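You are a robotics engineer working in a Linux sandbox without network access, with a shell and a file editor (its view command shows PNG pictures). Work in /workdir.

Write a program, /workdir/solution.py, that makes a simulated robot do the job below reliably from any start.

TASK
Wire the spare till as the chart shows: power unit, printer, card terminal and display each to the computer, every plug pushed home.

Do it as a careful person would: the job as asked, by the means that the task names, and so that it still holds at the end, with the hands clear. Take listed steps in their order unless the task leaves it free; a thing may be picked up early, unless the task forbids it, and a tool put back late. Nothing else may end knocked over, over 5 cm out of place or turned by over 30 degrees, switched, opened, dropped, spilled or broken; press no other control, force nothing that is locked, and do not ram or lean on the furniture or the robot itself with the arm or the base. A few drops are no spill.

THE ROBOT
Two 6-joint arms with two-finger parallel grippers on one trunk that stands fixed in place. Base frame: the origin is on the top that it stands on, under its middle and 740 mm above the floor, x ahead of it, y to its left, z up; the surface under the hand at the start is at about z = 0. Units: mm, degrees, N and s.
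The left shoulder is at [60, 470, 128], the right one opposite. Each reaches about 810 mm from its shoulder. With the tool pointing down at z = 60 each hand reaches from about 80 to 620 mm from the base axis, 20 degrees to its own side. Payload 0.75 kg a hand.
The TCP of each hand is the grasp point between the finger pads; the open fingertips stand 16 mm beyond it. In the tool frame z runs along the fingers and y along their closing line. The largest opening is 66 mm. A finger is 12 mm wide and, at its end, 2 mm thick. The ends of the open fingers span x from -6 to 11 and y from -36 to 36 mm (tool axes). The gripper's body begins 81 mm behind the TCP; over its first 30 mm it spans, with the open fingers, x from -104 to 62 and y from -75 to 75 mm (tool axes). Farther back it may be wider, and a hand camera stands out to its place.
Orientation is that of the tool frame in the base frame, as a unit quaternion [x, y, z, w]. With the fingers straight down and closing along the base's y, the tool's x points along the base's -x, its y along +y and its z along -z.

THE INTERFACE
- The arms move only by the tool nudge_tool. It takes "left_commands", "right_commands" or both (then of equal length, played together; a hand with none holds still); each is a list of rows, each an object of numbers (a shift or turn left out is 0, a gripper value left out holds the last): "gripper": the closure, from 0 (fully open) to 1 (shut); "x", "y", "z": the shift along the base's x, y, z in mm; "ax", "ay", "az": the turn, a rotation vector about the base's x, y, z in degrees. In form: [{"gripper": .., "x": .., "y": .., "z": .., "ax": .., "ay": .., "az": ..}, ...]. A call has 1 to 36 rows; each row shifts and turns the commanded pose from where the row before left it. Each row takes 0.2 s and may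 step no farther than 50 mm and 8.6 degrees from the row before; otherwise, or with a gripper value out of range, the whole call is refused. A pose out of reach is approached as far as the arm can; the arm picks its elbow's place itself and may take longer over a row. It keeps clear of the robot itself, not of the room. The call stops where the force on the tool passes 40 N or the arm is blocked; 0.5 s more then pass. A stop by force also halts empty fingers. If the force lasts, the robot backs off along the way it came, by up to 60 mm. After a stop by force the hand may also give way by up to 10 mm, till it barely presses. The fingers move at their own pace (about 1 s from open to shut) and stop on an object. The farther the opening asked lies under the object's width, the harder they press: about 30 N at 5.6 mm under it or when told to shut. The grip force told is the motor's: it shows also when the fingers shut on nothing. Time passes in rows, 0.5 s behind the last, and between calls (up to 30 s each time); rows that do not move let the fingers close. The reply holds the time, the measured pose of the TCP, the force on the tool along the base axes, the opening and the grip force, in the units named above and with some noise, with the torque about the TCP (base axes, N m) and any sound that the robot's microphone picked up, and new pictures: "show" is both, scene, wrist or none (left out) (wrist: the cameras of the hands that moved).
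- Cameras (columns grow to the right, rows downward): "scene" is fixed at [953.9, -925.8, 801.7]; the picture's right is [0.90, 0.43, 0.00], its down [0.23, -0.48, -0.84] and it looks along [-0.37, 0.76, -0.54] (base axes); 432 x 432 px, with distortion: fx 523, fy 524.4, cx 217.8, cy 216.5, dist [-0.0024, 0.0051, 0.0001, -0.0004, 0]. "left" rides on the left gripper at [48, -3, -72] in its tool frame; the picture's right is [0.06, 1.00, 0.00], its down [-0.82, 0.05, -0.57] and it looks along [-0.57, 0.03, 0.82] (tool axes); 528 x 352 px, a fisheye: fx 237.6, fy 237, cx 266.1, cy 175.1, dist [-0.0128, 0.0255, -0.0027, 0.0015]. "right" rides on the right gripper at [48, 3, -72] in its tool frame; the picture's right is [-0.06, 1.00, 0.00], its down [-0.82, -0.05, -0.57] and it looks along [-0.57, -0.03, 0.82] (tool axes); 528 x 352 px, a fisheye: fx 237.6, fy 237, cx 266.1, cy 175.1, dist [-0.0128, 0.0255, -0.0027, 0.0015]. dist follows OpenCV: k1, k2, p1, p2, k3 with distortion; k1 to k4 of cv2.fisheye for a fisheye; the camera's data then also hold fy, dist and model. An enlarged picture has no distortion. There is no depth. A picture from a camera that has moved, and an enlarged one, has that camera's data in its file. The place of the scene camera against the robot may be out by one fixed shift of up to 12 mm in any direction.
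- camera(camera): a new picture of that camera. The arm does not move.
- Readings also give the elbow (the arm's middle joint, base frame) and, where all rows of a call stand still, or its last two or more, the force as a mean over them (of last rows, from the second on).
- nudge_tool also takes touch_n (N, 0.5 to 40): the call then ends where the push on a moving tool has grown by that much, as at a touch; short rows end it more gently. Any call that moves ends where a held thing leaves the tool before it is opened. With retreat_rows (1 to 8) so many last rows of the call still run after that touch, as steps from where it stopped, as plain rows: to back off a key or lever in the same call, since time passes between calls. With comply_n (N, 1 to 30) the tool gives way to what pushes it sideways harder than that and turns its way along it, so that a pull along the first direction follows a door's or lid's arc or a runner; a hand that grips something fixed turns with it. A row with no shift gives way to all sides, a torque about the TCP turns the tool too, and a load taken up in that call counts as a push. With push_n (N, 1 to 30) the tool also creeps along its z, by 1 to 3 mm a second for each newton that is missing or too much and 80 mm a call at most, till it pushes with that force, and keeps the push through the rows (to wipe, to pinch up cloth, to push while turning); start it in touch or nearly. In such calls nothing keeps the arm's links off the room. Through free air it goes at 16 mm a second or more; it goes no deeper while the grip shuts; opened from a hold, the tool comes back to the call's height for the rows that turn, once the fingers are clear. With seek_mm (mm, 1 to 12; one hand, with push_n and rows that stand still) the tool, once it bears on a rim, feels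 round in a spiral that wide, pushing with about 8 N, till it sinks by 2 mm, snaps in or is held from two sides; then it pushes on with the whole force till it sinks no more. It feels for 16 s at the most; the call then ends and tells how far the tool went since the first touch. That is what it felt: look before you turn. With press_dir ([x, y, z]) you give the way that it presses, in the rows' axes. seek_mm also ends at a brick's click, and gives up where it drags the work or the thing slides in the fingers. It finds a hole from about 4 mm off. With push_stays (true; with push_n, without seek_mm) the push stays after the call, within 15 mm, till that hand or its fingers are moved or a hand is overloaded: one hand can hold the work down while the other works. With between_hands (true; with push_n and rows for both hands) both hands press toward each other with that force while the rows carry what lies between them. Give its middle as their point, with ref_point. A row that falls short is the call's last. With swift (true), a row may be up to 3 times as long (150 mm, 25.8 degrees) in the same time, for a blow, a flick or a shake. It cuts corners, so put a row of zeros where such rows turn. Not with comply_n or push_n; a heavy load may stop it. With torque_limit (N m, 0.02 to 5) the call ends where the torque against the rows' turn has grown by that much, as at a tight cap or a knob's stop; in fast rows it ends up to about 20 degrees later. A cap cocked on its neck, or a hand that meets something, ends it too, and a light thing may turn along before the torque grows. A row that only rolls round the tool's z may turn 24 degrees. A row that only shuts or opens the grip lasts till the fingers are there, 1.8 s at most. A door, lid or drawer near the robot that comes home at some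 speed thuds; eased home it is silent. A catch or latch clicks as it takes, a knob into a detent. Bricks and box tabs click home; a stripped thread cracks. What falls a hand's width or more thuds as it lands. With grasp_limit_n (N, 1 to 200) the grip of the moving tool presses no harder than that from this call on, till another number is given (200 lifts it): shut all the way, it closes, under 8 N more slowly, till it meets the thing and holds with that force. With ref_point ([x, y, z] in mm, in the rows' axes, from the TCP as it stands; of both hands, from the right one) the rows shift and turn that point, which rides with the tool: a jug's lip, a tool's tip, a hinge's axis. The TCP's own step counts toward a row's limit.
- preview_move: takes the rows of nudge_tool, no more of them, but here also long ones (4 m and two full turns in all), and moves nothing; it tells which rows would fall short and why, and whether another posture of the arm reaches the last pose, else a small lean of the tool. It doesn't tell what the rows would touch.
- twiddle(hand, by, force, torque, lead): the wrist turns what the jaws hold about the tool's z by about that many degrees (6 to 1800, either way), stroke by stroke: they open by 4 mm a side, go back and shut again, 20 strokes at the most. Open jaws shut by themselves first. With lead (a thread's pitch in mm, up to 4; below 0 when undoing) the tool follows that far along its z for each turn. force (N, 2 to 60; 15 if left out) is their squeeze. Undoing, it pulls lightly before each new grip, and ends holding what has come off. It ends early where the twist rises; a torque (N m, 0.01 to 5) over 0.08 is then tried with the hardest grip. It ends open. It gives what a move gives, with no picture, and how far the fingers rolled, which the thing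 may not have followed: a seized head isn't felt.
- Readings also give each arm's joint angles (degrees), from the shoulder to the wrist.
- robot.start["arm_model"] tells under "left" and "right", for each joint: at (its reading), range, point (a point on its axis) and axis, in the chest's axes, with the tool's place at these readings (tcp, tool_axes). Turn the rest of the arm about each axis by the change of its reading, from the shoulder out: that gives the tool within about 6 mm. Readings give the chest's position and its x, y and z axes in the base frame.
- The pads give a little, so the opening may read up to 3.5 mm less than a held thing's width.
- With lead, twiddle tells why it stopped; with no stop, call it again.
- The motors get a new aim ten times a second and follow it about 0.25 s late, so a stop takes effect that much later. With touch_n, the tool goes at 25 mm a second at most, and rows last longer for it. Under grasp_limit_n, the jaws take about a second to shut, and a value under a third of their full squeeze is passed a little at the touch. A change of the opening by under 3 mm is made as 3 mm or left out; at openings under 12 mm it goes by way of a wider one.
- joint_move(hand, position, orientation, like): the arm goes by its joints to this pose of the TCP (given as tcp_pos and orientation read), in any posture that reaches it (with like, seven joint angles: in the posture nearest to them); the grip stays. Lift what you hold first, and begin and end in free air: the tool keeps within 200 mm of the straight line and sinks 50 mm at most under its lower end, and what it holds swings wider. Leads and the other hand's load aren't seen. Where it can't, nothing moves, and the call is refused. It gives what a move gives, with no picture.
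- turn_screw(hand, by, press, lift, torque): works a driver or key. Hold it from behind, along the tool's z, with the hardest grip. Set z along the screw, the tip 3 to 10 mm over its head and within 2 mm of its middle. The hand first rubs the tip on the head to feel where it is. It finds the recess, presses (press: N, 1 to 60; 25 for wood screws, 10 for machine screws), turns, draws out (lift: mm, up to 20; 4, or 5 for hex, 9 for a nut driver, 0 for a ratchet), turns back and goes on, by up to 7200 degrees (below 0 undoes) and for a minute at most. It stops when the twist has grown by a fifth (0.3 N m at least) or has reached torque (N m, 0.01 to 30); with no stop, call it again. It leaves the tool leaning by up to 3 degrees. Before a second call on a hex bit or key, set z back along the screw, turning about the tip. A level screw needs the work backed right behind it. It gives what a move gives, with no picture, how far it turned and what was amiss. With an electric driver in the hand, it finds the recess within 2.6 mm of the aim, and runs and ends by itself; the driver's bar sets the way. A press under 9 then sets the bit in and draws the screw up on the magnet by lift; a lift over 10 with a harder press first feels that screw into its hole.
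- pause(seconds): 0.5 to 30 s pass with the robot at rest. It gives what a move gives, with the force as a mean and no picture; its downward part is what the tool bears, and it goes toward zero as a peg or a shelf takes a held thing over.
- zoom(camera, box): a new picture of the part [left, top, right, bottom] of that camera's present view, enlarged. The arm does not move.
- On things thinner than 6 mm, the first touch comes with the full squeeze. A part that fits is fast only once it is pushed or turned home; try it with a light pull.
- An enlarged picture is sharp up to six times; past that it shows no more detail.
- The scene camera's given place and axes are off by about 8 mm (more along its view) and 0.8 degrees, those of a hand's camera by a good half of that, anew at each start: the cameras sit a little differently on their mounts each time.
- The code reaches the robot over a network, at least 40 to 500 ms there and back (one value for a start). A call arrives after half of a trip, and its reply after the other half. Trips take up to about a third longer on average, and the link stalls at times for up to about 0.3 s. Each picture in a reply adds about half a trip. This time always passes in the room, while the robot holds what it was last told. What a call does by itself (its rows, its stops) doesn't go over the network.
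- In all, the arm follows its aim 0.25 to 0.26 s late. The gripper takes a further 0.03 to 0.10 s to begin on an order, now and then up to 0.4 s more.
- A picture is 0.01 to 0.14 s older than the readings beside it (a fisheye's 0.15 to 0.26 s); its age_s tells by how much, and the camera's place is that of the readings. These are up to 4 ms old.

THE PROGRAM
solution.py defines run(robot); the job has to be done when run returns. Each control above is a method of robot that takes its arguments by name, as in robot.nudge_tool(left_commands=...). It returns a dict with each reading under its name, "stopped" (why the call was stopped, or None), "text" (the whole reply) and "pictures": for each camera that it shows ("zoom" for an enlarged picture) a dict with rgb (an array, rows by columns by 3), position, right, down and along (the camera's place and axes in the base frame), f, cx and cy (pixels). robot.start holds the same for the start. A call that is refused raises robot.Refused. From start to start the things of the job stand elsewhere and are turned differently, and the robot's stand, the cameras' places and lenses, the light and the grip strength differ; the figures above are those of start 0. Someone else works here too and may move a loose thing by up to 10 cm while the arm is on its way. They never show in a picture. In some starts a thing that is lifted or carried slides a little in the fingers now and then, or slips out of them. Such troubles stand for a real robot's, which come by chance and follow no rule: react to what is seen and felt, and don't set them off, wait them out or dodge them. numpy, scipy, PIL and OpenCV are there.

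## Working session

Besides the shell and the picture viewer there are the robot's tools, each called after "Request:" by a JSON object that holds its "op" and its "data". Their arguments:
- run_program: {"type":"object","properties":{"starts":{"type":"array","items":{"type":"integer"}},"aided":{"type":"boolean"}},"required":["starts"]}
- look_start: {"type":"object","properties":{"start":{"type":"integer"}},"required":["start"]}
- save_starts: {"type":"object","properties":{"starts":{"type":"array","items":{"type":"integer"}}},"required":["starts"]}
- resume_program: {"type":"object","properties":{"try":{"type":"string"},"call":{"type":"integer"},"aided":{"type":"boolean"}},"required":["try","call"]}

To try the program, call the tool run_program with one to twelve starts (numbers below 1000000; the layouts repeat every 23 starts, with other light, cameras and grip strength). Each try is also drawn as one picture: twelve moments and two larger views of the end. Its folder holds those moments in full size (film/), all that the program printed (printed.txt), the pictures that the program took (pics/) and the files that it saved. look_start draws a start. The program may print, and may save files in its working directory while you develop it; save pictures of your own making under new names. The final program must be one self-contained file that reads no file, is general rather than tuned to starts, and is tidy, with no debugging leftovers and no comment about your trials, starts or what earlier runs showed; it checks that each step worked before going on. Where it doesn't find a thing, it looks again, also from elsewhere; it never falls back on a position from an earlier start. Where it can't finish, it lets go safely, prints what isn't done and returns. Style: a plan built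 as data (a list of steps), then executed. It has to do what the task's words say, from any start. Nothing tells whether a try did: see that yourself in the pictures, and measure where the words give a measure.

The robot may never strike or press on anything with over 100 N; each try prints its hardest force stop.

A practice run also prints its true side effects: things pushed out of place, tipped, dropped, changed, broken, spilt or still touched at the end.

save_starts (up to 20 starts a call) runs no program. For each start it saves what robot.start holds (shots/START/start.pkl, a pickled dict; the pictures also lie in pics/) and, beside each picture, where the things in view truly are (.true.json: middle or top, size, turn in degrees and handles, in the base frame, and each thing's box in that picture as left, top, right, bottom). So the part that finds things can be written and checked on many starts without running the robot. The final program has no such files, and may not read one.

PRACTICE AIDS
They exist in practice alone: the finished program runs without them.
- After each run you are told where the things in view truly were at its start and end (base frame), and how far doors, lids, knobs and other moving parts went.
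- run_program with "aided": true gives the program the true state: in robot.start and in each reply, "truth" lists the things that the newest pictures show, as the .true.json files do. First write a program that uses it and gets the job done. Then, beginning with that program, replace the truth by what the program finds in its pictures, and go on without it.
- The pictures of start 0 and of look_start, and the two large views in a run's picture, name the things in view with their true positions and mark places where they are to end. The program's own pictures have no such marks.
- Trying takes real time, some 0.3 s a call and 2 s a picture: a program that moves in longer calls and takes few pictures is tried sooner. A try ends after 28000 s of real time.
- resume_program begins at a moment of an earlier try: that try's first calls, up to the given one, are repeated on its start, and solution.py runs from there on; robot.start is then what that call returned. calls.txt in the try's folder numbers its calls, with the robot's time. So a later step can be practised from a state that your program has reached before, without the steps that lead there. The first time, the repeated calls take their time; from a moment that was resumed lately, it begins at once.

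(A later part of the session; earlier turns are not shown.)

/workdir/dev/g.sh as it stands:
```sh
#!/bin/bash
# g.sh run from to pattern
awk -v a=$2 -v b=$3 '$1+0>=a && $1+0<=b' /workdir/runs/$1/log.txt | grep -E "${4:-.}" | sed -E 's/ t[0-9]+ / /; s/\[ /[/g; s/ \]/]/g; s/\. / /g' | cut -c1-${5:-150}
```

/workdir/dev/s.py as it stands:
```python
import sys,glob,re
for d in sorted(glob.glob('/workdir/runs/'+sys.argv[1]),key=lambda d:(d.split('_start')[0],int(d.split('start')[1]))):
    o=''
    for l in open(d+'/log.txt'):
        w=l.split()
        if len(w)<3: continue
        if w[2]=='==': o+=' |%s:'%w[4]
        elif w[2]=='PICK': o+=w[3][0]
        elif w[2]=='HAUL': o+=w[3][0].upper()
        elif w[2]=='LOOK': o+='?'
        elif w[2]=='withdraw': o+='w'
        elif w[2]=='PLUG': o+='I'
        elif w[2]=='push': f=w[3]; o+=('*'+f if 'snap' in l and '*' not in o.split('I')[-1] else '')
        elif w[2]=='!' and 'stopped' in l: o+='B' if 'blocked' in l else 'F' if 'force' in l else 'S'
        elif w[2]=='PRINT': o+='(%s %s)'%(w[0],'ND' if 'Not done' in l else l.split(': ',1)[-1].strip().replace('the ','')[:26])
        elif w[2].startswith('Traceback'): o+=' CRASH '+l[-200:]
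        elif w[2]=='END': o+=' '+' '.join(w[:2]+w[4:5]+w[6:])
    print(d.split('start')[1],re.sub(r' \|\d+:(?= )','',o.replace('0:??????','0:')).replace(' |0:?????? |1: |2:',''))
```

Request:
{"op": "run_program", "data": {"starts": [240,244,249,250,251,252,253,254,255,256,257,258], "aided": true}}

```text
start 240: the program ran to its end; ended at 1714 s after 1119 calls; force stops 1, the hardest at 40 N; side effects: none; picture: runs/058_start240/film.png
truly, at the start (base frame, mm): red lead middle [509.0, 74.0, 3.0]; red plug middle [547.0, -52.0, 6.0], turned -174.0 degrees; red plug middle [499.0, -58.0, 6.0], turned -174.0 degrees; blue lead middle [589.0, 242.0, 3.0]; blue plug middle [630.0, 116.0, 6.0], turned -172.0 degrees; blue plug middle [582.0, 110.0, 6.0], turned -172.0 degrees; yellow lead middle [497.0, -326.0, 3.0]; yellow plug middle [487.0, -193.0, 6.0], turned 15.0 degrees; yellow plug middle [440.0, -205.0, 6.0], turned 15.0 degrees; green lead middle [651.0, -328.0, 2.0]; green plug middle [623.0, -199.0, 6.0], turned 23.0 degrees; green plug middle [579.0, -218.0, 6.0], turned 23.0 degrees; wiring chart middle [168.0, -125.0, 210.0], turned 88.0 degrees
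truly, at the end (base frame, mm): red lead middle [557.0, -243.0, 17.0]; red plug middle [441.0, -360.0, 35.0], turned 91.0 degrees; red plug middle [440.0, -128.0, 36.0], turned 90.0 degrees; blue lead middle [527.0, -120.0, 23.0]; blue plug middle [441.0, -245.0, 36.0], turned 91.0 degrees; blue plug middle [441.0, -75.0, 37.0], turned 94.0 degrees; yellow lead middle [552.0, 87.0, 17.0]; yellow plug middle [439.0, 130.0, 36.0], turned 89.0 degrees; yellow plug middle [439.0, -24.0, 36.0], turned 90.0 degrees; green lead middle [559.0, 137.0, 17.0]; green plug middle [441.0, 250.0, 35.0], turned 90.0 degrees; green plug middle [441.0, 28.0, 35.0], turned 90.0 degrees

start 244: the program ran to its end; ended at 2795 s after 1670 calls; force stops 2, the hardest at 46 N; side effects: none; picture: runs/058_start244/film.png
truly, at the start (base frame, mm): red lead middle [464.0, 234.0, 3.0]; red plug middle [513.0, 122.0, 6.0], turned -153.0 degrees; red plug middle [470.0, 100.0, 6.0], turned -153.0 degrees; blue lead middle [553.0, 286.0, 3.0]; blue plug middle [606.0, 165.0, 6.0], turned -167.0 degrees; blue plug middle [559.0, 154.0, 6.0], turned -167.0 degrees; yellow lead middle [468.0, -149.0, 3.0]; yellow plug middle [533.0, -41.0, 6.0], turned -35.0 degrees; yellow plug middle [494.0, -14.0, 6.0], turned -35.0 degrees; green lead middle [593.0, -246.0, 3.0]; green plug middle [607.0, -114.0, 6.0], turned 5.0 degrees; green plug middle [559.0, -118.0, 6.0], turned 5.0 degrees; wiring chart middle [148.0, -89.0, 210.0], turned 87.0 degrees
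truly, at the end (base frame, mm): red lead middle [556.0, -201.0, 15.0]; red plug middle [441.0, -310.0, 35.0], turned 91.0 degrees; red plug middle [441.0, -78.0, 35.0], turned 90.0 degrees; blue lead middle [564.0, -110.0, 17.0]; blue plug middle [441.0, -195.0, 36.0], turned 90.0 degrees; blue plug middle [441.0, -26.0, 36.0], turned 90.0 degrees; yellow plug middle [435.0, 708.0, 16.0], turned -146.0 degrees; yellow plug middle [510.0, 704.0, 17.0], turned -141.0 degrees; green lead middle [559.0, 188.0, 18.0]; green plug middle [441.0, 300.0, 36.0], turned 90.0 degrees; green plug middle [441.0, 78.0, 36.0], turned 91.0 degrees

start 249: the program ran to its end; ended at 1787 s after 1065 calls; force stops 0; side effects: none; picture: runs/058_start249/film.png
truly, at the start (base frame, mm): red lead middle [504.0, 1.0, 3.0]; red plug middle [531.0, -128.0, 6.0], turned -179.0 degrees; red plug middle [483.0, -129.0, 6.0], turned -179.0 degrees; blue lead middle [626.0, -25.0, 3.0]; blue plug middle [644.0, -156.0, 6.0], turned 177.0 degrees; blue plug middle [596.0, -154.0, 6.0], turned 177.0 degrees; yellow lead middle [479.0, -373.0, 3.0]; yellow plug middle [525.0, -250.0, 6.0], turned -15.0 degrees; yellow plug middle [479.0, -238.0, 6.0], turned -15.0 degrees; green lead middle [602.0, -451.0, 3.0]; green plug middle [611.0, -319.0, 6.0], turned 7.0 degrees; green plug middle [563.0, -325.0, 6.0], turned 7.0 degrees; wiring chart middle [191.0, -36.0, 210.0], turned 95.0 degrees
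truly, at the end (base frame, mm): red lead middle [558.0, -343.0, 17.0]; red plug middle [441.0, -460.0, 36.0], turned 90.0 degrees; red plug middle [441.0, -228.0, 36.0], turned 90.0 degrees; blue lead middle [564.0, -262.0, 16.0]; blue plug middle [441.0, -345.0, 36.0], turned 90.0 degrees; blue plug middle [441.0, -176.0, 36.0], turned 90.0 degrees; yellow lead middle [565.0, -37.0, 16.0]; yellow plug middle [439.0, 30.0, 36.0], turned 91.0 degrees; yellow plug middle [439.0, -124.0, 36.0], turned 91.0 degrees; green lead middle [559.0, 39.0, 16.0]; green plug middle [441.0, 149.0, 35.0], turned 87.0 degrees; green plug middle [441.0, -72.0, 35.0], turned 90.0 degrees

start 250: the program ran to its end; ended at 1617 s after 884 calls; force stops 0; side effects: none; picture: runs/058_start250/film.png
truly, at the start (base frame, mm): red lead middle [462.0, 139.0, 3.0]; red plug middle [508.0, 20.0, 6.0], turned -162.0 degrees; red plug middle [463.0, 5.0, 6.0], turned -162.0 degrees; blue lead middle [515.0, 24.0, 3.0]; blue plug middle [518.0, -108.0, 6.0], turned 171.0 degrees; blue plug middle [470.0, -100.0, 6.0], turned 171.0 degrees; yellow lead middle [458.0, -353.0, 3.0]; yellow plug middle [507.0, -236.0, 6.0], turned -25.0 degrees; yellow plug middle [463.0, -215.0, 6.0], turned -25.0 degrees; green lead middle [635.0, -311.0, 3.0]; green plug middle [621.0, -180.0, 6.0], turned 16.0 degrees; green plug middle [575.0, -193.0, 6.0], turned 16.0 degrees; wiring chart middle [83.0, -176.0, 210.0], turned 39.0 degrees
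truly, at the end (base frame, mm): red lead middle [557.0, -300.0, 16.0]; red plug middle [441.0, -410.0, 35.0], turned 91.0 degrees; red plug middle [441.0, -178.0, 35.0], turned 90.0 degrees; blue lead middle [564.0, -212.0, 17.0]; blue plug middle [441.0, -295.0, 36.0], turned 91.0 degrees; blue plug middle [441.0, -126.0, 36.0], turned 90.0 degrees; yellow lead middle [564.0, 8.0, 14.0]; yellow plug middle [439.0, 80.0, 36.0], turned 89.0 degrees; yellow plug middle [439.0, -74.0, 36.0], turned 90.0 degrees; green lead middle [559.0, 88.0, 17.0]; green plug middle [441.0, 200.0, 35.0], turned 90.0 degrees; green plug middle [441.0, -22.0, 36.0], turned 91.0 degrees

start 251: the program ran to its end; ended at 1539 s after 982 calls; force stops 0; side effects: none; picture: runs/058_start251/film.png
truly, at the start (base frame, mm): red lead middle [554.0, 326.0, 3.0]; red plug middle [522.0, 198.0, 6.0], turned 156.0 degrees; red plug middle [478.0, 218.0, 6.0], turned 156.0 degrees; blue lead middle [652.0, 174.0, 2.0]; blue plug middle [631.0, 44.0, 6.0], turned 160.0 degrees; blue plug middle [586.0, 60.0, 6.0], turned 160.0 degrees; yellow lead middle [469.0, -161.0, 3.0]; yellow plug middle [503.0, -31.0, 6.0], turned -5.0 degrees; yellow plug middle [456.0, -27.0, 6.0], turned -5.0 degrees; green lead middle [618.0, -192.0, 3.0]; green plug middle [642.0, -62.0, 6.0], turned 0.0 degrees; green plug middle [594.0, -62.0, 6.0], turned 0.0 degrees; wiring chart middle [213.0, 13.0, 210.0], turned 94.0 degrees
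truly, at the end (base frame, mm): red lead middle [556.0, -144.0, 16.0]; red plug middle [440.0, -260.0, 36.0], turned 90.0 degrees; red plug middle [440.0, -28.0, 36.0], turned 89.0 degrees; blue lead middle [564.0, -58.0, 17.0]; blue plug middle [441.0, -145.0, 36.0], turned 90.0 degrees; blue plug middle [441.0, 24.0, 36.0], turned 90.0 degrees; yellow lead middle [565.0, 155.0, 16.0]; yellow plug middle [439.0, 230.0, 36.0], turned 90.0 degrees; yellow plug middle [439.0, 76.0, 36.0], turned 90.0 degrees; green lead middle [559.0, 240.0, 18.0]; green plug middle [441.0, 350.0, 36.0], turned 90.0 degrees; green plug middle [441.0, 128.0, 36.0], turned 90.0 degrees

start 252: the program ran to its end; ended at 1334 s after 955 calls; force stops 5, the hardest at 52 N; side effects: none; picture: runs/058_start252/film.png
truly, at the start (base frame, mm): red lead middle [468.0, 124.0, 3.0]; red plug middle [509.0, -1.0, 6.0], turned -171.0 degrees; red plug middle [461.0, -9.0, 6.0], turned -171.0 degrees; blue lead middle [586.0, 157.0, 3.0]; blue plug middle [617.0, 28.0, 6.0], turned -177.0 degrees; blue plug middle [569.0, 26.0, 6.0], turned -177.0 degrees; yellow lead middle [465.0, -325.0, 3.0]; yellow plug middle [520.0, -208.0, 6.0], turned -25.0 degrees; yellow plug middle [476.0, -188.0, 6.0], turned -25.0 degrees; green lead middle [582.0, -241.0, 3.0]; green plug middle [614.0, -113.0, 6.0], turned -3.0 degrees; green plug middle [566.0, -110.0, 6.0], turned -3.0 degrees; wiring chart middle [158.0, -108.0, 210.0], turned 98.0 degrees
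truly, at the end (base frame, mm): red lead middle [557.0, -244.0, 16.0]; red plug middle [440.0, -360.0, 35.0], turned 90.0 degrees; red plug middle [441.0, -128.0, 35.0], turned 90.0 degrees; blue lead middle [564.0, -162.0, 14.0]; blue plug middle [441.0, -245.0, 36.0], turned 90.0 degrees; blue plug middle [441.0, -76.0, 35.0], turned 90.0 degrees; yellow lead middle [563.0, 69.0, 17.0]; yellow plug middle [439.0, 130.0, 36.0], turned 90.0 degrees; yellow plug middle [439.0, -24.0, 36.0], turned 91.0 degrees; green lead middle [559.0, 137.0, 18.0]; green plug middle [441.0, 250.0, 36.0], turned 90.0 degrees; green plug middle [441.0, 28.0, 36.0], turned 90.0 degrees

start 253: the program ran to its end; ended at 1552 s after 929 calls; force stops 1, the hardest at 40 N; side effects: none; picture: runs/058_start253/film.png
truly, at the start (base frame, mm): red lead middle [473.0, 280.0, 3.0]; red plug middle [504.0, 152.0, 6.0], turned -177.0 degrees; red plug middle [456.0, 149.0, 6.0], turned -177.0 degrees; blue lead middle [555.0, 243.0, 3.0]; blue plug middle [614.0, 124.0, 6.0], turned -164.0 degrees; blue plug middle [567.0, 111.0, 6.0], turned -164.0 degrees; yellow lead middle [526.0, -241.0, 3.0]; yellow plug middle [531.0, -108.0, 6.0], turned 8.0 degrees; yellow plug middle [484.0, -114.0, 6.0], turned 8.0 degrees; green lead middle [575.0, -120.0, 3.0]; green plug middle [563.0, 11.0, 6.0], turned 13.0 degrees; green plug middle [517.0, 0.0, 6.0], turned 13.0 degrees; wiring chart middle [169.0, -50.0, 210.0], turned 86.0 degrees
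truly, at the end (base frame, mm): red lead middle [557.0, -193.0, 16.0]; red plug middle [440.0, -310.0, 36.0], turned 91.0 degrees; red plug middle [440.0, -78.0, 36.0], turned 90.0 degrees; blue lead middle [564.0, -111.0, 17.0]; blue plug middle [441.0, -195.0, 36.0], turned 90.0 degrees; blue plug middle [441.0, -26.0, 36.0], turned 89.0 degrees; yellow lead middle [564.0, 114.0, 16.0]; yellow plug middle [439.0, 180.0, 36.0], turned 90.0 degrees; yellow plug middle [439.0, 26.0, 36.0], turned 90.0 degrees; green lead middle [558.0, 192.0, 18.0]; green plug middle [441.0, 300.0, 36.0], turned 90.0 degrees; green plug middle [441.0, 78.0, 36.0], turned 90.0 degrees

start 254: the program ran to its end; ended at 1546 s after 981 calls; force stops 0; side effects: none; picture: runs/058_start254/film.png
truly, at the start (base frame, mm): red lead middle [459.0, 217.0, 3.0]; red plug middle [515.0, 109.0, 6.0], turned -147.0 degrees; red plug middle [475.0, 82.0, 6.0], turned -147.0 degrees; blue lead middle [642.0, 111.0, 3.0]; blue plug middle [617.0, -18.0, 6.0], turned 158.0 degrees; blue plug middle [572.0, -1.0, 6.0], turned 158.0 degrees; yellow lead middle [554.0, -330.0, 4.0]; yellow plug middle [526.0, -197.0, 6.0], turned 20.0 degrees; yellow plug middle [483.0, -219.0, 6.0], turned 20.0 degrees; green lead middle [586.0, -346.0, 3.0]; green plug middle [626.0, -220.0, 6.0], turned -7.0 degrees; green plug middle [579.0, -215.0, 6.0], turned -5.0 degrees; wiring chart middle [150.0, 80.0, 210.0], turned 92.0 degrees
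truly, at the end (base frame, mm): red lead middle [555.0, -254.0, 17.0]; red plug middle [440.0, -360.0, 35.0], turned 90.0 degrees; red plug middle [440.0, -128.0, 36.0], turned 90.0 degrees; blue lead middle [564.0, -162.0, 14.0]; blue plug middle [441.0, -245.0, 36.0], turned 91.0 degrees; blue plug middle [441.0, -76.0, 35.0], turned 90.0 degrees; yellow lead middle [565.0, 56.0, 16.0]; yellow plug middle [439.0, 130.0, 36.0], turned 89.0 degrees; yellow plug middle [439.0, -24.0, 36.0], turned 89.0 degrees; green lead middle [559.0, 138.0, 17.0]; green plug middle [441.0, 250.0, 36.0], turned 90.0 degrees; green plug middle [441.0, 28.0, 36.0], turned 91.0 degrees

start 255: the program ran to its end; ended at 1297 s after 829 calls; force stops 0; side effects: none; picture: runs/058_start255/film.png
truly, at the start (base frame, mm): red lead middle [548.0, 146.0, 4.0]; red plug middle [523.0, 16.0, 6.0], turned 158.0 degrees; red plug middle [478.0, 34.0, 6.0], turned 159.0 degrees; blue lead middle [562.0, 225.0, 3.0]; blue plug middle [639.0, 128.0, 6.0], turned -163.0 degrees; blue plug middle [584.0, 84.0, 6.0], turned -160.0 degrees; yellow lead middle [461.0, -224.0, 3.0]; yellow plug middle [515.0, -111.0, 6.0], turned -30.0 degrees; yellow plug middle [474.0, -88.0, 6.0], turned -30.0 degrees; green lead middle [571.0, -316.0, 3.0]; green plug middle [610.0, -189.0, 6.0], turned -6.0 degrees; green plug middle [562.0, -184.0, 6.0], turned -6.0 degrees; wiring chart middle [142.0, -141.0, 210.0], turned 89.0 degrees
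truly, at the end (base frame, mm): red lead middle [557.0, -245.0, 15.0]; red plug middle [440.0, -360.0, 35.0], turned 90.0 degrees; red plug middle [441.0, -128.0, 35.0], turned 90.0 degrees; blue lead middle [564.0, -162.0, 15.0]; blue plug middle [441.0, -245.0, 35.0], turned 91.0 degrees; blue plug middle [441.0, -76.0, 36.0], turned 90.0 degrees; yellow lead middle [562.0, 71.0, 17.0]; yellow plug middle [439.0, 130.0, 36.0], turned 89.0 degrees; yellow plug middle [439.0, -24.0, 36.0], turned 90.0 degrees; green lead middle [559.0, 140.0, 18.0]; green plug middle [441.0, 250.0, 36.0], turned 90.0 degrees; green plug middle [441.0, 28.0, 36.0], turned 90.0 degrees

start 256: the program ran to its end; ended at 1316 s after 884 calls; force stops 0; side effects: none; picture: runs/058_start256/film.png
truly, at the start (base frame, mm): red lead middle [459.0, 30.0, 3.0]; red plug middle [511.0, -83.0, 6.0], turned -153.0 degrees; red plug middle [468.0, -105.0, 6.0], turned -153.0 degrees; blue lead middle [600.0, 164.0, 3.0]; blue plug middle [626.0, 34.0, 6.0], turned -179.0 degrees; blue plug middle [578.0, 33.0, 6.0], turned -179.0 degrees; yellow lead middle [475.0, -337.0, 4.0]; yellow plug middle [499.0, -207.0, 6.0], turned -5.0 degrees; yellow plug middle [452.0, -205.0, 6.0], turned 0.0 degrees; green lead middle [545.0, -327.0, 4.0]; green plug middle [619.0, -219.0, 6.0], turned -26.0 degrees; green plug middle [578.0, -198.0, 6.0], turned -19.0 degrees; wiring chart middle [173.0, -184.0, 210.0], turned 77.0 degrees
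truly, at the end (base frame, mm): red lead middle [556.0, -301.0, 17.0]; red plug middle [442.0, -410.0, 35.0], turned 91.0 degrees; red plug middle [441.0, -178.0, 35.0], turned 91.0 degrees; blue lead middle [564.0, -210.0, 15.0]; blue plug middle [441.0, -295.0, 35.0], turned 90.0 degrees; blue plug middle [441.0, -126.0, 36.0], turned 90.0 degrees; yellow lead middle [565.0, 3.0, 16.0]; yellow plug middle [439.0, 80.0, 36.0], turned 90.0 degrees; yellow plug middle [439.0, -74.0, 36.0], turned 90.0 degrees; green lead middle [559.0, 90.0, 16.0]; green plug middle [441.0, 200.0, 35.0], turned 90.0 degrees; green plug middle [442.0, -22.0, 35.0], turned 90.0 degrees

start 257: the program ran to its end; ended at 1507 s after 961 calls; force stops 0; side effects: none; picture: runs/058_start257/film.png
truly, at the start (base frame, mm): red lead middle [465.0, 233.0, 3.0]; red plug middle [519.0, 116.0, 6.0], turned -160.0 degrees; red plug middle [474.0, 100.0, 6.0], turned -160.0 degrees; blue lead middle [564.0, 105.0, 3.0]; blue plug middle [623.0, -11.0, 6.0], turned -159.0 degrees; blue plug middle [578.0, -28.0, 6.0], turned -159.0 degrees; yellow lead middle [470.0, -319.0, 3.0]; yellow plug middle [535.0, -208.0, 6.0], turned -29.0 degrees; yellow plug middle [493.0, -184.0, 6.0], turned -29.0 degrees; green lead middle [616.0, -306.0, 3.0]; green plug middle [636.0, -176.0, 6.0], turned 2.0 degrees; green plug middle [588.0, -177.0, 6.0], turned 2.0 degrees; wiring chart middle [127.0, -69.0, 210.0], turned 92.0 degrees
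truly, at the end (base frame, mm): red lead middle [557.0, -248.0, 17.0]; red plug middle [440.0, -360.0, 36.0], turned 90.0 degrees; red plug middle [441.0, -128.0, 35.0], turned 90.0 degrees; blue lead middle [563.0, -169.0, 13.0]; blue plug middle [441.0, -245.0, 36.0], turned 90.0 degrees; blue plug middle [441.0, -77.0, 35.0], turned 87.0 degrees; yellow lead middle [563.0, 67.0, 16.0]; yellow plug middle [439.0, 130.0, 36.0], turned 89.0 degrees; yellow plug middle [439.0, -24.0, 36.0], turned 90.0 degrees; green lead middle [559.0, 140.0, 18.0]; green plug middle [441.0, 250.0, 36.0], turned 90.0 degrees; green plug middle [441.0, 28.0, 36.0], turned 90.0 degrees

start 258: the program ran to its end; ended at 1616 s after 1004 calls; force stops 0; side effects: none; picture: runs/058_start258/film.png
truly, at the start (base frame, mm): red lead middle [483.0, 240.0, 3.0]; red plug middle [512.0, 111.0, 6.0], turned -178.0 degrees; red plug middle [464.0, 109.0, 6.0], turned -178.0 degrees; blue lead middle [596.0, 165.0, 3.0]; blue plug middle [619.0, 35.0, 6.0], turned 180.0 degrees; blue plug middle [571.0, 36.0, 6.0], turned 180.0 degrees; yellow lead middle [456.0, -311.0, 3.0]; yellow plug middle [502.0, -194.0, 6.0], turned -25.0 degrees; yellow plug middle [459.0, -174.0, 6.0], turned -25.0 degrees; green lead middle [578.0, -170.0, 3.0]; green plug middle [559.0, -39.0, 6.0], turned 19.0 degrees; green plug middle [514.0, -55.0, 6.0], turned 19.0 degrees; wiring chart middle [176.0, -150.0, 210.0], turned 84.0 degrees
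truly, at the end (base frame, mm): red lead middle [557.0, -244.0, 16.0]; red plug middle [440.0, -360.0, 35.0], turned 90.0 degrees; red plug middle [441.0, -128.0, 35.0], turned 90.0 degrees; blue lead middle [562.0, -164.0, 12.0]; blue plug middle [440.0, -245.0, 36.0], turned 90.0 degrees; blue plug middle [441.0, -77.0, 36.0], turned 87.0 degrees; yellow lead middle [564.0, 68.0, 17.0]; yellow plug middle [439.0, 130.0, 36.0], turned 90.0 degrees; yellow plug middle [439.0, -24.0, 36.0], turned 91.0 degrees; green lead middle [559.0, 140.0, 18.0]; green plug middle [441.0, 250.0, 35.0], turned 90.0 degrees; green plug middle [441.0, 28.0, 37.0], turned 90.0 degrees
```

```bash
cd /workdir/dev; cp -r src src_v9; python s.py '058*' | sed 's/???*/??/g' | cut -c1-700; ./g.sh 058_start244 1 900 'STEP|HAUL|PRINT|!' 130 | grep -A12 "yellow lead" | head -40
```

```text
240  |4:RRL |5:RL |6:LR |7:rI*12.00rI*16.00 |8:LR |9:??rI*20.00rI*16.00 |10:?L |11:??l(612 plug is not where it was s)?lI*18??l??L??R??rI??rIBw*16.00 |12:??L |13:lI*20.00lIF 1119 t1711 2112 216 filled 8
244  |4:RL |5:RL |6:LR |7:LR |8:rI*20.00rI*16.00 |9:R |10:rI*18rIF*14.00 |11:??L??L??L??L??R(769 cord is not where it was s)??L??LF(894 fingers did not get cord a)??(938 lead is out of sight or ou)??(978 lead is out of sight or ou)(980 ND) |12:??(1058 lead is out of sight or ou)??(1138 lead is out of sight or ou)??(1178 lead is out of sight or ou)??(1218 lead is out of sight or ou)??(1258 lead is out of sight or ou)(1260 ND) |13:?L |14:lI*18lI*12.00 |18:??(1472 lead is out of sight or ou)??L(1592 fingers did not get cord a)??(1638 lead is out of sight or ou)(1640 ND) 1670 t2792 2768 409 filled 6
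249  |1:S(70 stopped in row 6 (right ha) |4:??RL |5:RRL |6:LR |7:rI*16.00rI*12.00 |8:LR |9:rI*16.00rI*16.00 |10:LR |11:rI*16.00l??LlI*22 |12:L |13:lI*20.00lrI*20.00 1065 t1781 2020 204 filled 8
250  |4:RL |5:RL |6:LR |7:rI*16.00rI*20.00 |8:LR |9:rI*16.00rI*16.00 |10:??L |11:lrI*18llI*18 |12:?L |13:lrI*18lI*20.00 884 t1606 1790 176 filled 8
251  |4:RL |5:RL |6:LLR |7:LR |8:rI*16.00rI*18 |9:R |10:rlI*18rI*12.00 |11:L |12:lI*18lI*12.00 |13:L |14:lI*16.00lI*16.00 |20:S(949 stopped in row 6 (right ha) 982 t1535 1807 170 filled 8
252  |4:RL |5:RL |6:LR |7:rI*16.00rI*18 |8:LR |9:rI*20.00rI*20.00 |10:L |11:lI*8.00lrI*22 |12:L |13:lIFwFFFwFw*12.00lI*16.00 955 t1331 1682 163 filled 8
253  |4:RL |5:RL |6:LR |7:LRS(325 stopped in row 35 (right h)R |8:rI*20.00rI*18 |9:R |10:rI*22rI*16.00 |11:L |12:lIFw*12.00lI*22.50 |13:L |14:llI*16.00lI*18 929 t1546 1831 174 filled 8
254  |4:RL |5:RL |6:LLR |7:rI*12.00rI*18 |8:??L(441 cord is not where it was s)??LR |9:rI*20.00rI*12.00 |10:L |11:lI*16.00lrI*18 |12:L |13:lI*18lI*16.00 981 t1541 1786 183 filled 8
255  |4:RL |5:RL |6:LR |7:rI*16.00rI*20.00 |8:LR |9:rI*12.00rI*12 |10:?L |11:lI*16.00lrI*18 |12:L |13:lI*22.50lI*22 829 t1294 1575 164 filled 8
256  |4:RL |5:RL |6:LR |7:rI*16.00rI*16.00 |8:LR |9:rI*16.00rI*20.00 |10:?L |11:lrI*18lI*18 |12:?L |13:llI*20.00rI*18 884 t1313 1618 174 filled 8
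257  |4:RL |5:RL |6:LR |7:rI*16.00rI*18 |8:LR |9:rI*16.00rI*20.00 |10:L |11:lI*16.00l??rIrI*18 |12:L |13:llI*16.00lI*22 961 t1502 1724 170 filled 8
258  |4:RL |5:RL |6:LR |7:rI*16.00rI*18 |8:LR |9:rI*20.00rI*22.50 |10:??L |11:llrIrI*18lI*18 |12:?L |13:llI*20.00lI*18 1004 t1610 1854 186 filled 8
156 == STEP 5 clear the yellow lead away
166 HAUL right yellow 2.31 0.47 [433.6 -242.4] [2 -90 24.] to [482 -222 270.] False
196 HAUL left yellow 1.44 0.19 [483.7 4.2] [6.5 -90 0.] to [348 478 225.] True
220 == STEP 6 clear the blue lead away
230 HAUL left blue 1.58 0.12 [527.8 379.8] [-11.8 90 0.] to [483 198 90.] False
260 HAUL right blue 0.67 0.11 [489.9 -30.7] [-9 90 12.] to [512 -402 60.] True
280 == STEP 7 lay the red lead before its sockets
291 HAUL left red 1.60 0.19 [451.5 323.3] [-6.2 90 12.] to [483 198 90.] False
321 HAUL right red 0.80 0.15 [492.7 -31.4] [19.3 90 0.] to [497 -262 135.] True
343 == STEP 8 connect the power unit
386 ! snap
430 ! snap
433 == STEP 9 lay the blue lead before its sockets
--
569 == STEP 11 lay the yellow lead before its sockets
594 HAUL left yellow 8.06 8.06 [421.2 570.] [0 -90 0.] to TUG False
637 HAUL left yellow 8.06 8.06 [468.3 584.5] [0 -90 0.] to TUG False
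680 HAUL left yellow 7.38 7.38 [490.4 630.4] [0 90 0.] to TUG False
721 HAUL left yellow 8.10 8.10 [543.6 600.7] [0 90 0.] to TUG False
762 HAUL right yellow 5.12 5.12 [386 -448.] [0 -90 0.] to TUG False
769 PRINT Setback in trying to lay the yellow lead before its sockets: the cord is not where it was seen
791 HAUL left yellow 8.37 8.37 [469.7 630.5] [0 -90 0.] to TUG False
853 HAUL left yellow 0.42 0.42 [466 673.] [0 -90 0.] to TUG False
877 ! stopped in row 2 (left hand): the force on the tool passed its limit at 46 N (the readings are from after the stop); the com
894 PRINT Setback in trying to lay the yellow lead before its sockets: the fingers did not get the cord alone
```

```bash
cd /workdir/dev; wc -l src/*.py; cat src/d_bench.py
```

```text
   254 src/a_base.py
   409 src/b_vision.py
   262 src/c_rig.py
   252 src/d_bench.py
   386 src/e_grips.py
   733 src/f_job.py
  2296 total
# -------------------------------------------------------------------------------------------- bench

HAND_SIGHT = 340.0  # how far off a hand's camera still places things well
ERROR_SPREAD = [12, 12, 18, .6, .6, .6] + 2 * [.85, .45, .55, 2.3, 1.1, 2.5] + [40, 40, 5]  # scene camera, arms, row

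Socket = namedtuple("Socket", "colour device")
Sighting = namedtuple("Sighting", "arm reading local mark")  # a mark is a socket, or a ray of the scene camera


def sighting(arm, view, point, mark):
    return Sighting(arm, None if arm is None else arm.reading, apply(inverse(view.pose), point), mark)


class Bench:
    """Where things are. The row's x points out of the devices' faces and its y runs along them."""

    def __init__(self, rig):
        self.rig = rig
        self.row = self.first_row = self.chart = None
        self.along = {Socket(colour, "computer"): y for colour, y in PORTS.items()}
        self.sightings, self.errors = [], np.zeros(len(ERROR_SPREAD))
        self.filled = set()
        self.plugs, self.cords, self.laid = [], {}, {}

    def local(self, points):
        return apply(inverse(self.row), points)

    def sockets(self, colour):
        """A lead's sockets, first that of the plug which lies on the left when both point at the row."""
        sockets = [Socket(colour, "computer"), Socket(colour, DEVICES[colour])]
        if sockets[1] not in self.along:
            raise Trouble(f"the {DEVICES[colour]} has not been found")
        return sorted(sockets, key=self.along.get)

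    def loose(self, colour):
        return 2 - sum(socket.colour == colour for socket in self.filled)

    def socket_pose(self, socket):
        return self.row @ flat(0, self.along[socket], SOCKET_Z, 180)

    def seated_pose(self, socket):
        return self.socket_pose(socket) @ shift(-BODY[socket.colour][0])

    @property
    def cramped(self):
        """Whether the printer's lead, once plugged in, crosses the strip of table that both arms reach."""
        return self.local([0, 0, 0])[1] - self.along[Socket("blue", "computer")] < 45

    def on_table(self, points):
        x, y, _ = np.moveaxis(self.local(points), -1, 0)
        return (x > np.where(np.abs(y) > ROW_HALF, -320, -12)) & (x < TABLE_FRONT + 30) & (np.abs(y) < TABLE_HALF - 15)

    def in_sight(self, points):
        """Whether the scene camera sees these points."""
        lines = points[..., None, :] + np.arange(1, 8)[:, None] / 40 * (self.rig.scene_pose[:3, 3] - points[..., None, :])
        return self.rig.in_scene(points) & (clearance(self.housings(), lines) > 12)

    def housings(self):
        """Boxes round the devices, or round where they may stand as long as they have not been found."""
        if self.row is None:
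            return [(shift(500), np.array([300, TABLE_HALF, 135]))]
        places = {"computer": 0.0, **{s.device: y for s, y in self.along.items() if s.device != "computer"}}
        boxes = [(y, box) for device, y in places.items() for box in HOUSINGS[device]]
        if len(places) < len(HOUSINGS):
            boxes.append((0.0, (0, 150, 420, 138)))
        return [(self.row @ shift(-(near + far) / 2, y), np.array([(far - near) / 2, half, top]))
                for y, (near, far, half, top) in boxes]

    def obstacles(self):
        boxes = self.housings() + [(shift(), np.array([42, 42, 170])), (shift(), np.array([25, 25, 900]))]
        boxes += [(self.seated_pose(s) @ shift(-5), BODY[s.colour] + [5, 0, 0]) for s in self.filled]
        if self.chart is not None:
            boxes.append((self.chart, np.array([8, CHART_HALF, CHART_TOP])))
        return boxes

    def note(self, arm, view, point, mark):
        self.sightings.append(sighting(arm, view, point, mark))
        if isinstance(mark, Socket):
            self.along.setdefault(mark, self.local(point)[1])

    def labels(self, arm, view, colour):
        if arm is None:
            return find_labels(view, colour, yaw_of(self.row) + 180, (8, 8, 1, .3, .3, 2))
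        points = find_labels(view, colour, yaw_of(self.row) + 180, (20, 20, 20, 3, 3, 3), [VIVID])
        return [point for point in points if length(point - view.pose[:3, 3]) < HAND_SIGHT]

    def note_labels(self, arm, view):
        """Takes the labels on the row's line for those of the computer or of their colour's device."""
        for colour in COLOURS:
            points = self.labels(arm, view, colour)
            x, y, _ = self.local(np.reshape(points, (-1, 3))).T
            for socket in (Socket(colour, "computer"), Socket(colour, DEVICES[colour])):
                if socket in self.along:
                    misses = np.hypot(x, y - self.along[socket])
                else:
                    aside = y * np.sign(self.along[Socket(colour, "computer")])
                    misses = np.where((aside > 145) & (aside < ROW_HALF), np.abs(x), np.inf)
                if misses.min(initial=np.inf) < 30:
                    self.note(arm, view, points[misses.argmin()], socket)
        self.calibrate()
        view.pose = self.rig.scene_pose if arm is None else arm.pose @ arm.mount

    def scene_ray(self, point):
        return unit(apply(inverse(self.rig.scene_pose), point))

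    def unknowns(self):
        """The errors and the devices' places along the row, and how widely they spread."""
        places = list(self.along.values())[len(COLOURS):]
        return np.r_[self.errors, places], np.r_[ERROR_SPREAD, len(places) * [1e4]]

    def unpack(self, x):
        """The scene camera's pose, the joint offsets, the row and the sockets' places that the unknowns stand for."""
        along = {**self.along, **dict(zip(list(self.along)[len(COLOURS):], x[21:]))}
        row = self.first_row @ flat(x[18], x[19], 0, x[20])
        return camera_pose(self.rig.scene) @ twist(x[:6]), x[6:18].reshape(2, 6), row, along

    def misses(self, x, sightings):
        """By how much each sighting misses its mark: across the line of sight and, from close by, along it."""
        scene, offsets, row, along = self.unpack(x)
        cameras, marks = np.tile(scene, (len(sightings), 1, 1)), []
        for arm, its in zip(self.rig.arms, offsets):
            own = [i for i, s in enumerate(sightings) if s.arm is arm]
            readings = np.reshape([sightings[i].reading for i in own], (-1, 6))
            cameras[own] = tool_at(arm.side, readings + its) @ arm.mount
        for s in sightings:
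            if isinstance(s.mark, Socket):
                marks.append(apply(row, [0, along[s.mark], SOCKET_Z + LABEL_UP]))
            else:
                ray = scene[:3, :3] @ s.mark
                marks.append(scene[:3, 3] + ray * (LYING_Z - scene[2, 3]) / ray[2])
        local = np.array([s.local for s in sightings])
        miss = apply(inverse(cameras), np.array(marks)[:, None])[:, 0] - local
        farther = np.sum(miss * unit(local), 1)
        return np.c_[miss - farther[:, None] * unit(local), 0.45 * farther * (length(local) < 130)]

    def calibrate(self):
        """Fits the scene camera's error, both arms' joint offsets and the row to all sightings."""
        x, spread = self.unknowns()
        for scale in (8, 3, 1.2) if self.sightings else ():
            x = solve(lambda x: self.misses(x, self.sightings).ravel(), x, spread, scale, 1)
        self.errors, (left, right) = x[:len(ERROR_SPREAD)], self.rig.arms
        self.rig.scene_pose, (left.offsets, right.offsets), self.row, self.along = self.unpack(x)

    def choices(self, arm, view, rays):
        """For each label and plug in a hand's view, its sightings as each mark of its colour."""
        seen = [(label, [socket for socket in self.along if socket.colour == colour])
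                for colour in COLOURS for label in self.labels(arm, view, colour)]
        self.hide_devices(view, 8)
        seen += [(fit_plug(view, colour, plug, (8, 8, 8, 2, 2, 5))[0][:3, 3], rays[colour])
                 for colour in COLOURS for plug in find_plugs(view, colour, self.on_table)]
        return [[sighting(arm, view, point, mark) for mark in marks] for point, marks in seen if marks]

    def likeliest(self, choices):
        """One sighting or none of each choice, so that they agree best with each other and with those so far."""
        if not choices:
            return []
        offered, known = [*self.sightings, *chain(*choices)], len(self.sightings)
        x, spread = self.unknowns()
        miss, slope = linearised(lambda x: self.misses(x, offered)[:, :3] / 2.5, x)

        def cost(taken):
            A, b = np.r_[slope[taken].reshape(-1, len(x)), np.diag(1 / spread)], np.r_[miss[taken].ravel(), x / spread]
            return np.linalg.lstsq(A, b, rcond=None)[1].sum() - 12 * len(taken)

        guesses, first = [list(range(known))], known
        for choice in choices:
            guesses += [guess + [first + i] for guess in guesses for i in range(len(choice))]
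            guesses, first = sorted(guesses, key=cost)[:60], first + len(choice)
        return [offered[i] for i in guesses[0][known:]]

    def hide_devices(self, view, grow):
        solids = [apply(T, np.maximum(CORNERS * half, [-1e3, -1e3, 0])) for T, half in self.housings()]
        view.hidden |= view.cover([corners - 8 * self.row[:3, 0] for corners in solids])
        solids = [apply(self.socket_pose(socket), LABEL_OUTLINE[0]) for socket in self.along]
        solids += [apply(self.seated_pose(s) @ shift(-5), CORNERS * (BODY[s.colour] + [5, 0, 0])) for s in self.filled]
        view.hidden |= view.cover(solids, grow)

    def table_view(self):
        return self.rig.scene_view(apply(self.row, lattice((-20, TABLE_FRONT + 25), (-560, 560), (0, 40))))

    def forget_leads(self):
        self.plugs, self.cords = [], {colour: np.zeros((0, 3)) for colour in COLOURS}

    def cord_points(self, view, colour, within):
        """What a view shows of a lead. One that is plugged in sags from its sockets to the table."""
        uv = np.argwhere(view.coloured(colour))[:, ::-1]
        points = view.at_height(uv, CORD_Z)
        for _ in range(0 if self.loose(colour) else 4):
            points = view.at_height(uv, np.interp(self.local(points)[:, :1], (45, 170), (SOCKET_Z, CORD_Z)))
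        return 2 * np.unique((points[within(points)] / 2).round(), axis=0)

    def note_leads(self, view, colour, sight):
        """Adds the cords that a view shows, and the loose plugs of one colour."""
        def within(points):
            return self.on_table(points) & (length(points - view.pose[:3, 3]) < sight)

        self.hide_devices(view, 5)
        for each in COLOURS:
            self.cords[each] = np.r_[self.cords[each], self.cord_points(view, each, within)]
        self.plugs += [plug for plug in find_plugs(view, colour, within)
                       if all(length(plug[:3, 3] - known[:3, 3]) > 22 for known in self.plugs)]
        del self.plugs[self.loose(colour):]

    def clutter(self, colour):
        """A tree of the points where other leads lie, and of where cords come out of sockets."""
        points = [self.laid.get(each, cord) if len(cord) < 200 else cord for each, cord in self.cords.items() if each != colour]
        points += [apply(self.socket_pose(socket), lattice(range(-90, 0, 5), [0], [0])) for socket in self.filled]
        return cKDTree(np.concatenate(points)[:, :2])

    def trace(self, colour):
        """A tree of a loose lead's points, the run of cord from each to the nearer plug, and which that is."""
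        cord = self.cords[colour]
        if len(cord) < 50:
            return None
        thickest = cord[cKDTree(cord).query_ball_point(cord, 9, return_length=True).argmax()]
        ends = [plug[:3, 3] for plug in self.plugs] or [thickest]
        tree = cKDTree(np.r_[ends, 4 * np.unique((cord / 4).round(), axis=0)] * [1, 1, 0])
        run, _, end = dijkstra(tree.sparse_distance_matrix(tree, 26).tocsr(), indices=range(len(ends)),
                               min_only=True, return_predecessors=True)
        return tree, run, end

    def bend(self, colour, slack=0):
        """The frame at a loose lead's middle, with its x towards the plugs. With slack, one side may be unseen."""
        cord, trace = self.cords[colour], self.trace(colour)
        if trace is None:
            return None
        off = np.abs(trace[1] - HALF_LEAD)
        middle = trace[0].data[off.argmin()]
        distances = length(cord - middle)
        ways = unit(cord - middle)[(distances > 14) & (distances < 28)]
        cut_off = off.min() >= slack and length(ways.sum(0)) >= 0.9 * len(ways)
        return None if off.min() > 70 or cut_off else flat(*middle, bearing(cord[distances < 90].mean(0) - middle))

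    def overhangs(self, colour):
        trace = self.trace(colour)
        return trace is not None and self.local(trace[0].data[trace[1] < HALF_LEAD])[:, 0].max() > TABLE_FRONT + 20

    def snag(self, view, colour):
        """How badly a lead would catch on others if lifted: a little under them, a lot if wound round them."""
        trace, snag = self.trace(colour), 0
        for other in set(COLOURS) - {colour} if trace else ():
            tree, run, end = trace
            under, over = (tree.query(find_crossings(view, *pair))[1] for pair in ((colour, other), (other, colour)))
            wound = any(run[o] < run[u] - 8 and (end[o] == end[u] or run[u] > HALF_LEAD - 25) for u in under for o in over)
            snag += np.sum(run[under] > 35) + 10 * wound
        return snag

    def shows_plug(self, view, socket):
        top = apply(self.seated_pose(socket), lattice(range(-10, 11, 5), (-4, 0, 4), [LYING_Z]))
        return sample(view.coloured(socket.colour), view.project(top), 0).mean() > 0.3
```

```bash
cd /workdir/dev; ./g.sh 058_start244 560 700 'survey|LOOK|HAUL|TUG' 260
```

```text
580 survey yellow () (863 850 7 0)
580 LOOK [666 -600 2.]
584 survey yellow () (863 850 7 0)
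584 LOOK [494.9 645.5 0.]
590 survey yellow () (863 850 542 924)
590 LOOK [458.5 372.5 0.3]
594 survey yellow ([369 466 203.]) (863 850 636 1598)
594 HAUL left yellow 8.06 8.06 [421.2 570.] [0 -90 0.] to TUG False
625 survey yellow () (865 852 8 0)
625 LOOK [666 -600 2.]
628 survey yellow () (865 852 8 0)
628 LOOK [494.9 645.5 0.]
634 survey yellow () (865 852 1011 852)
634 LOOK [444 353.6 0.4]
637 survey yellow ([427 556 212.]) (865 852 1684 1821)
637 HAUL left yellow 8.06 8.06 [468.3 584.5] [0 -90 0.] to TUG False
668 survey yellow () (862 852 7 0)
668 LOOK [666 -454 2.]
671 survey yellow () (1192 852 7 0)
671 LOOK [494.9 645.5 0.]
677 survey yellow ([443 617 192.] [437 541 206.]) (1192 852 1061 885)
677 LOOK [458.5 376.2 0.3]
680 survey yellow ([443 617 192.] [437 541 206.]) (1192 852 1542 1796)
680 HAUL left yellow 7.38 7.38 [490.4 630.4] [0 90 0.] to TUG False
```

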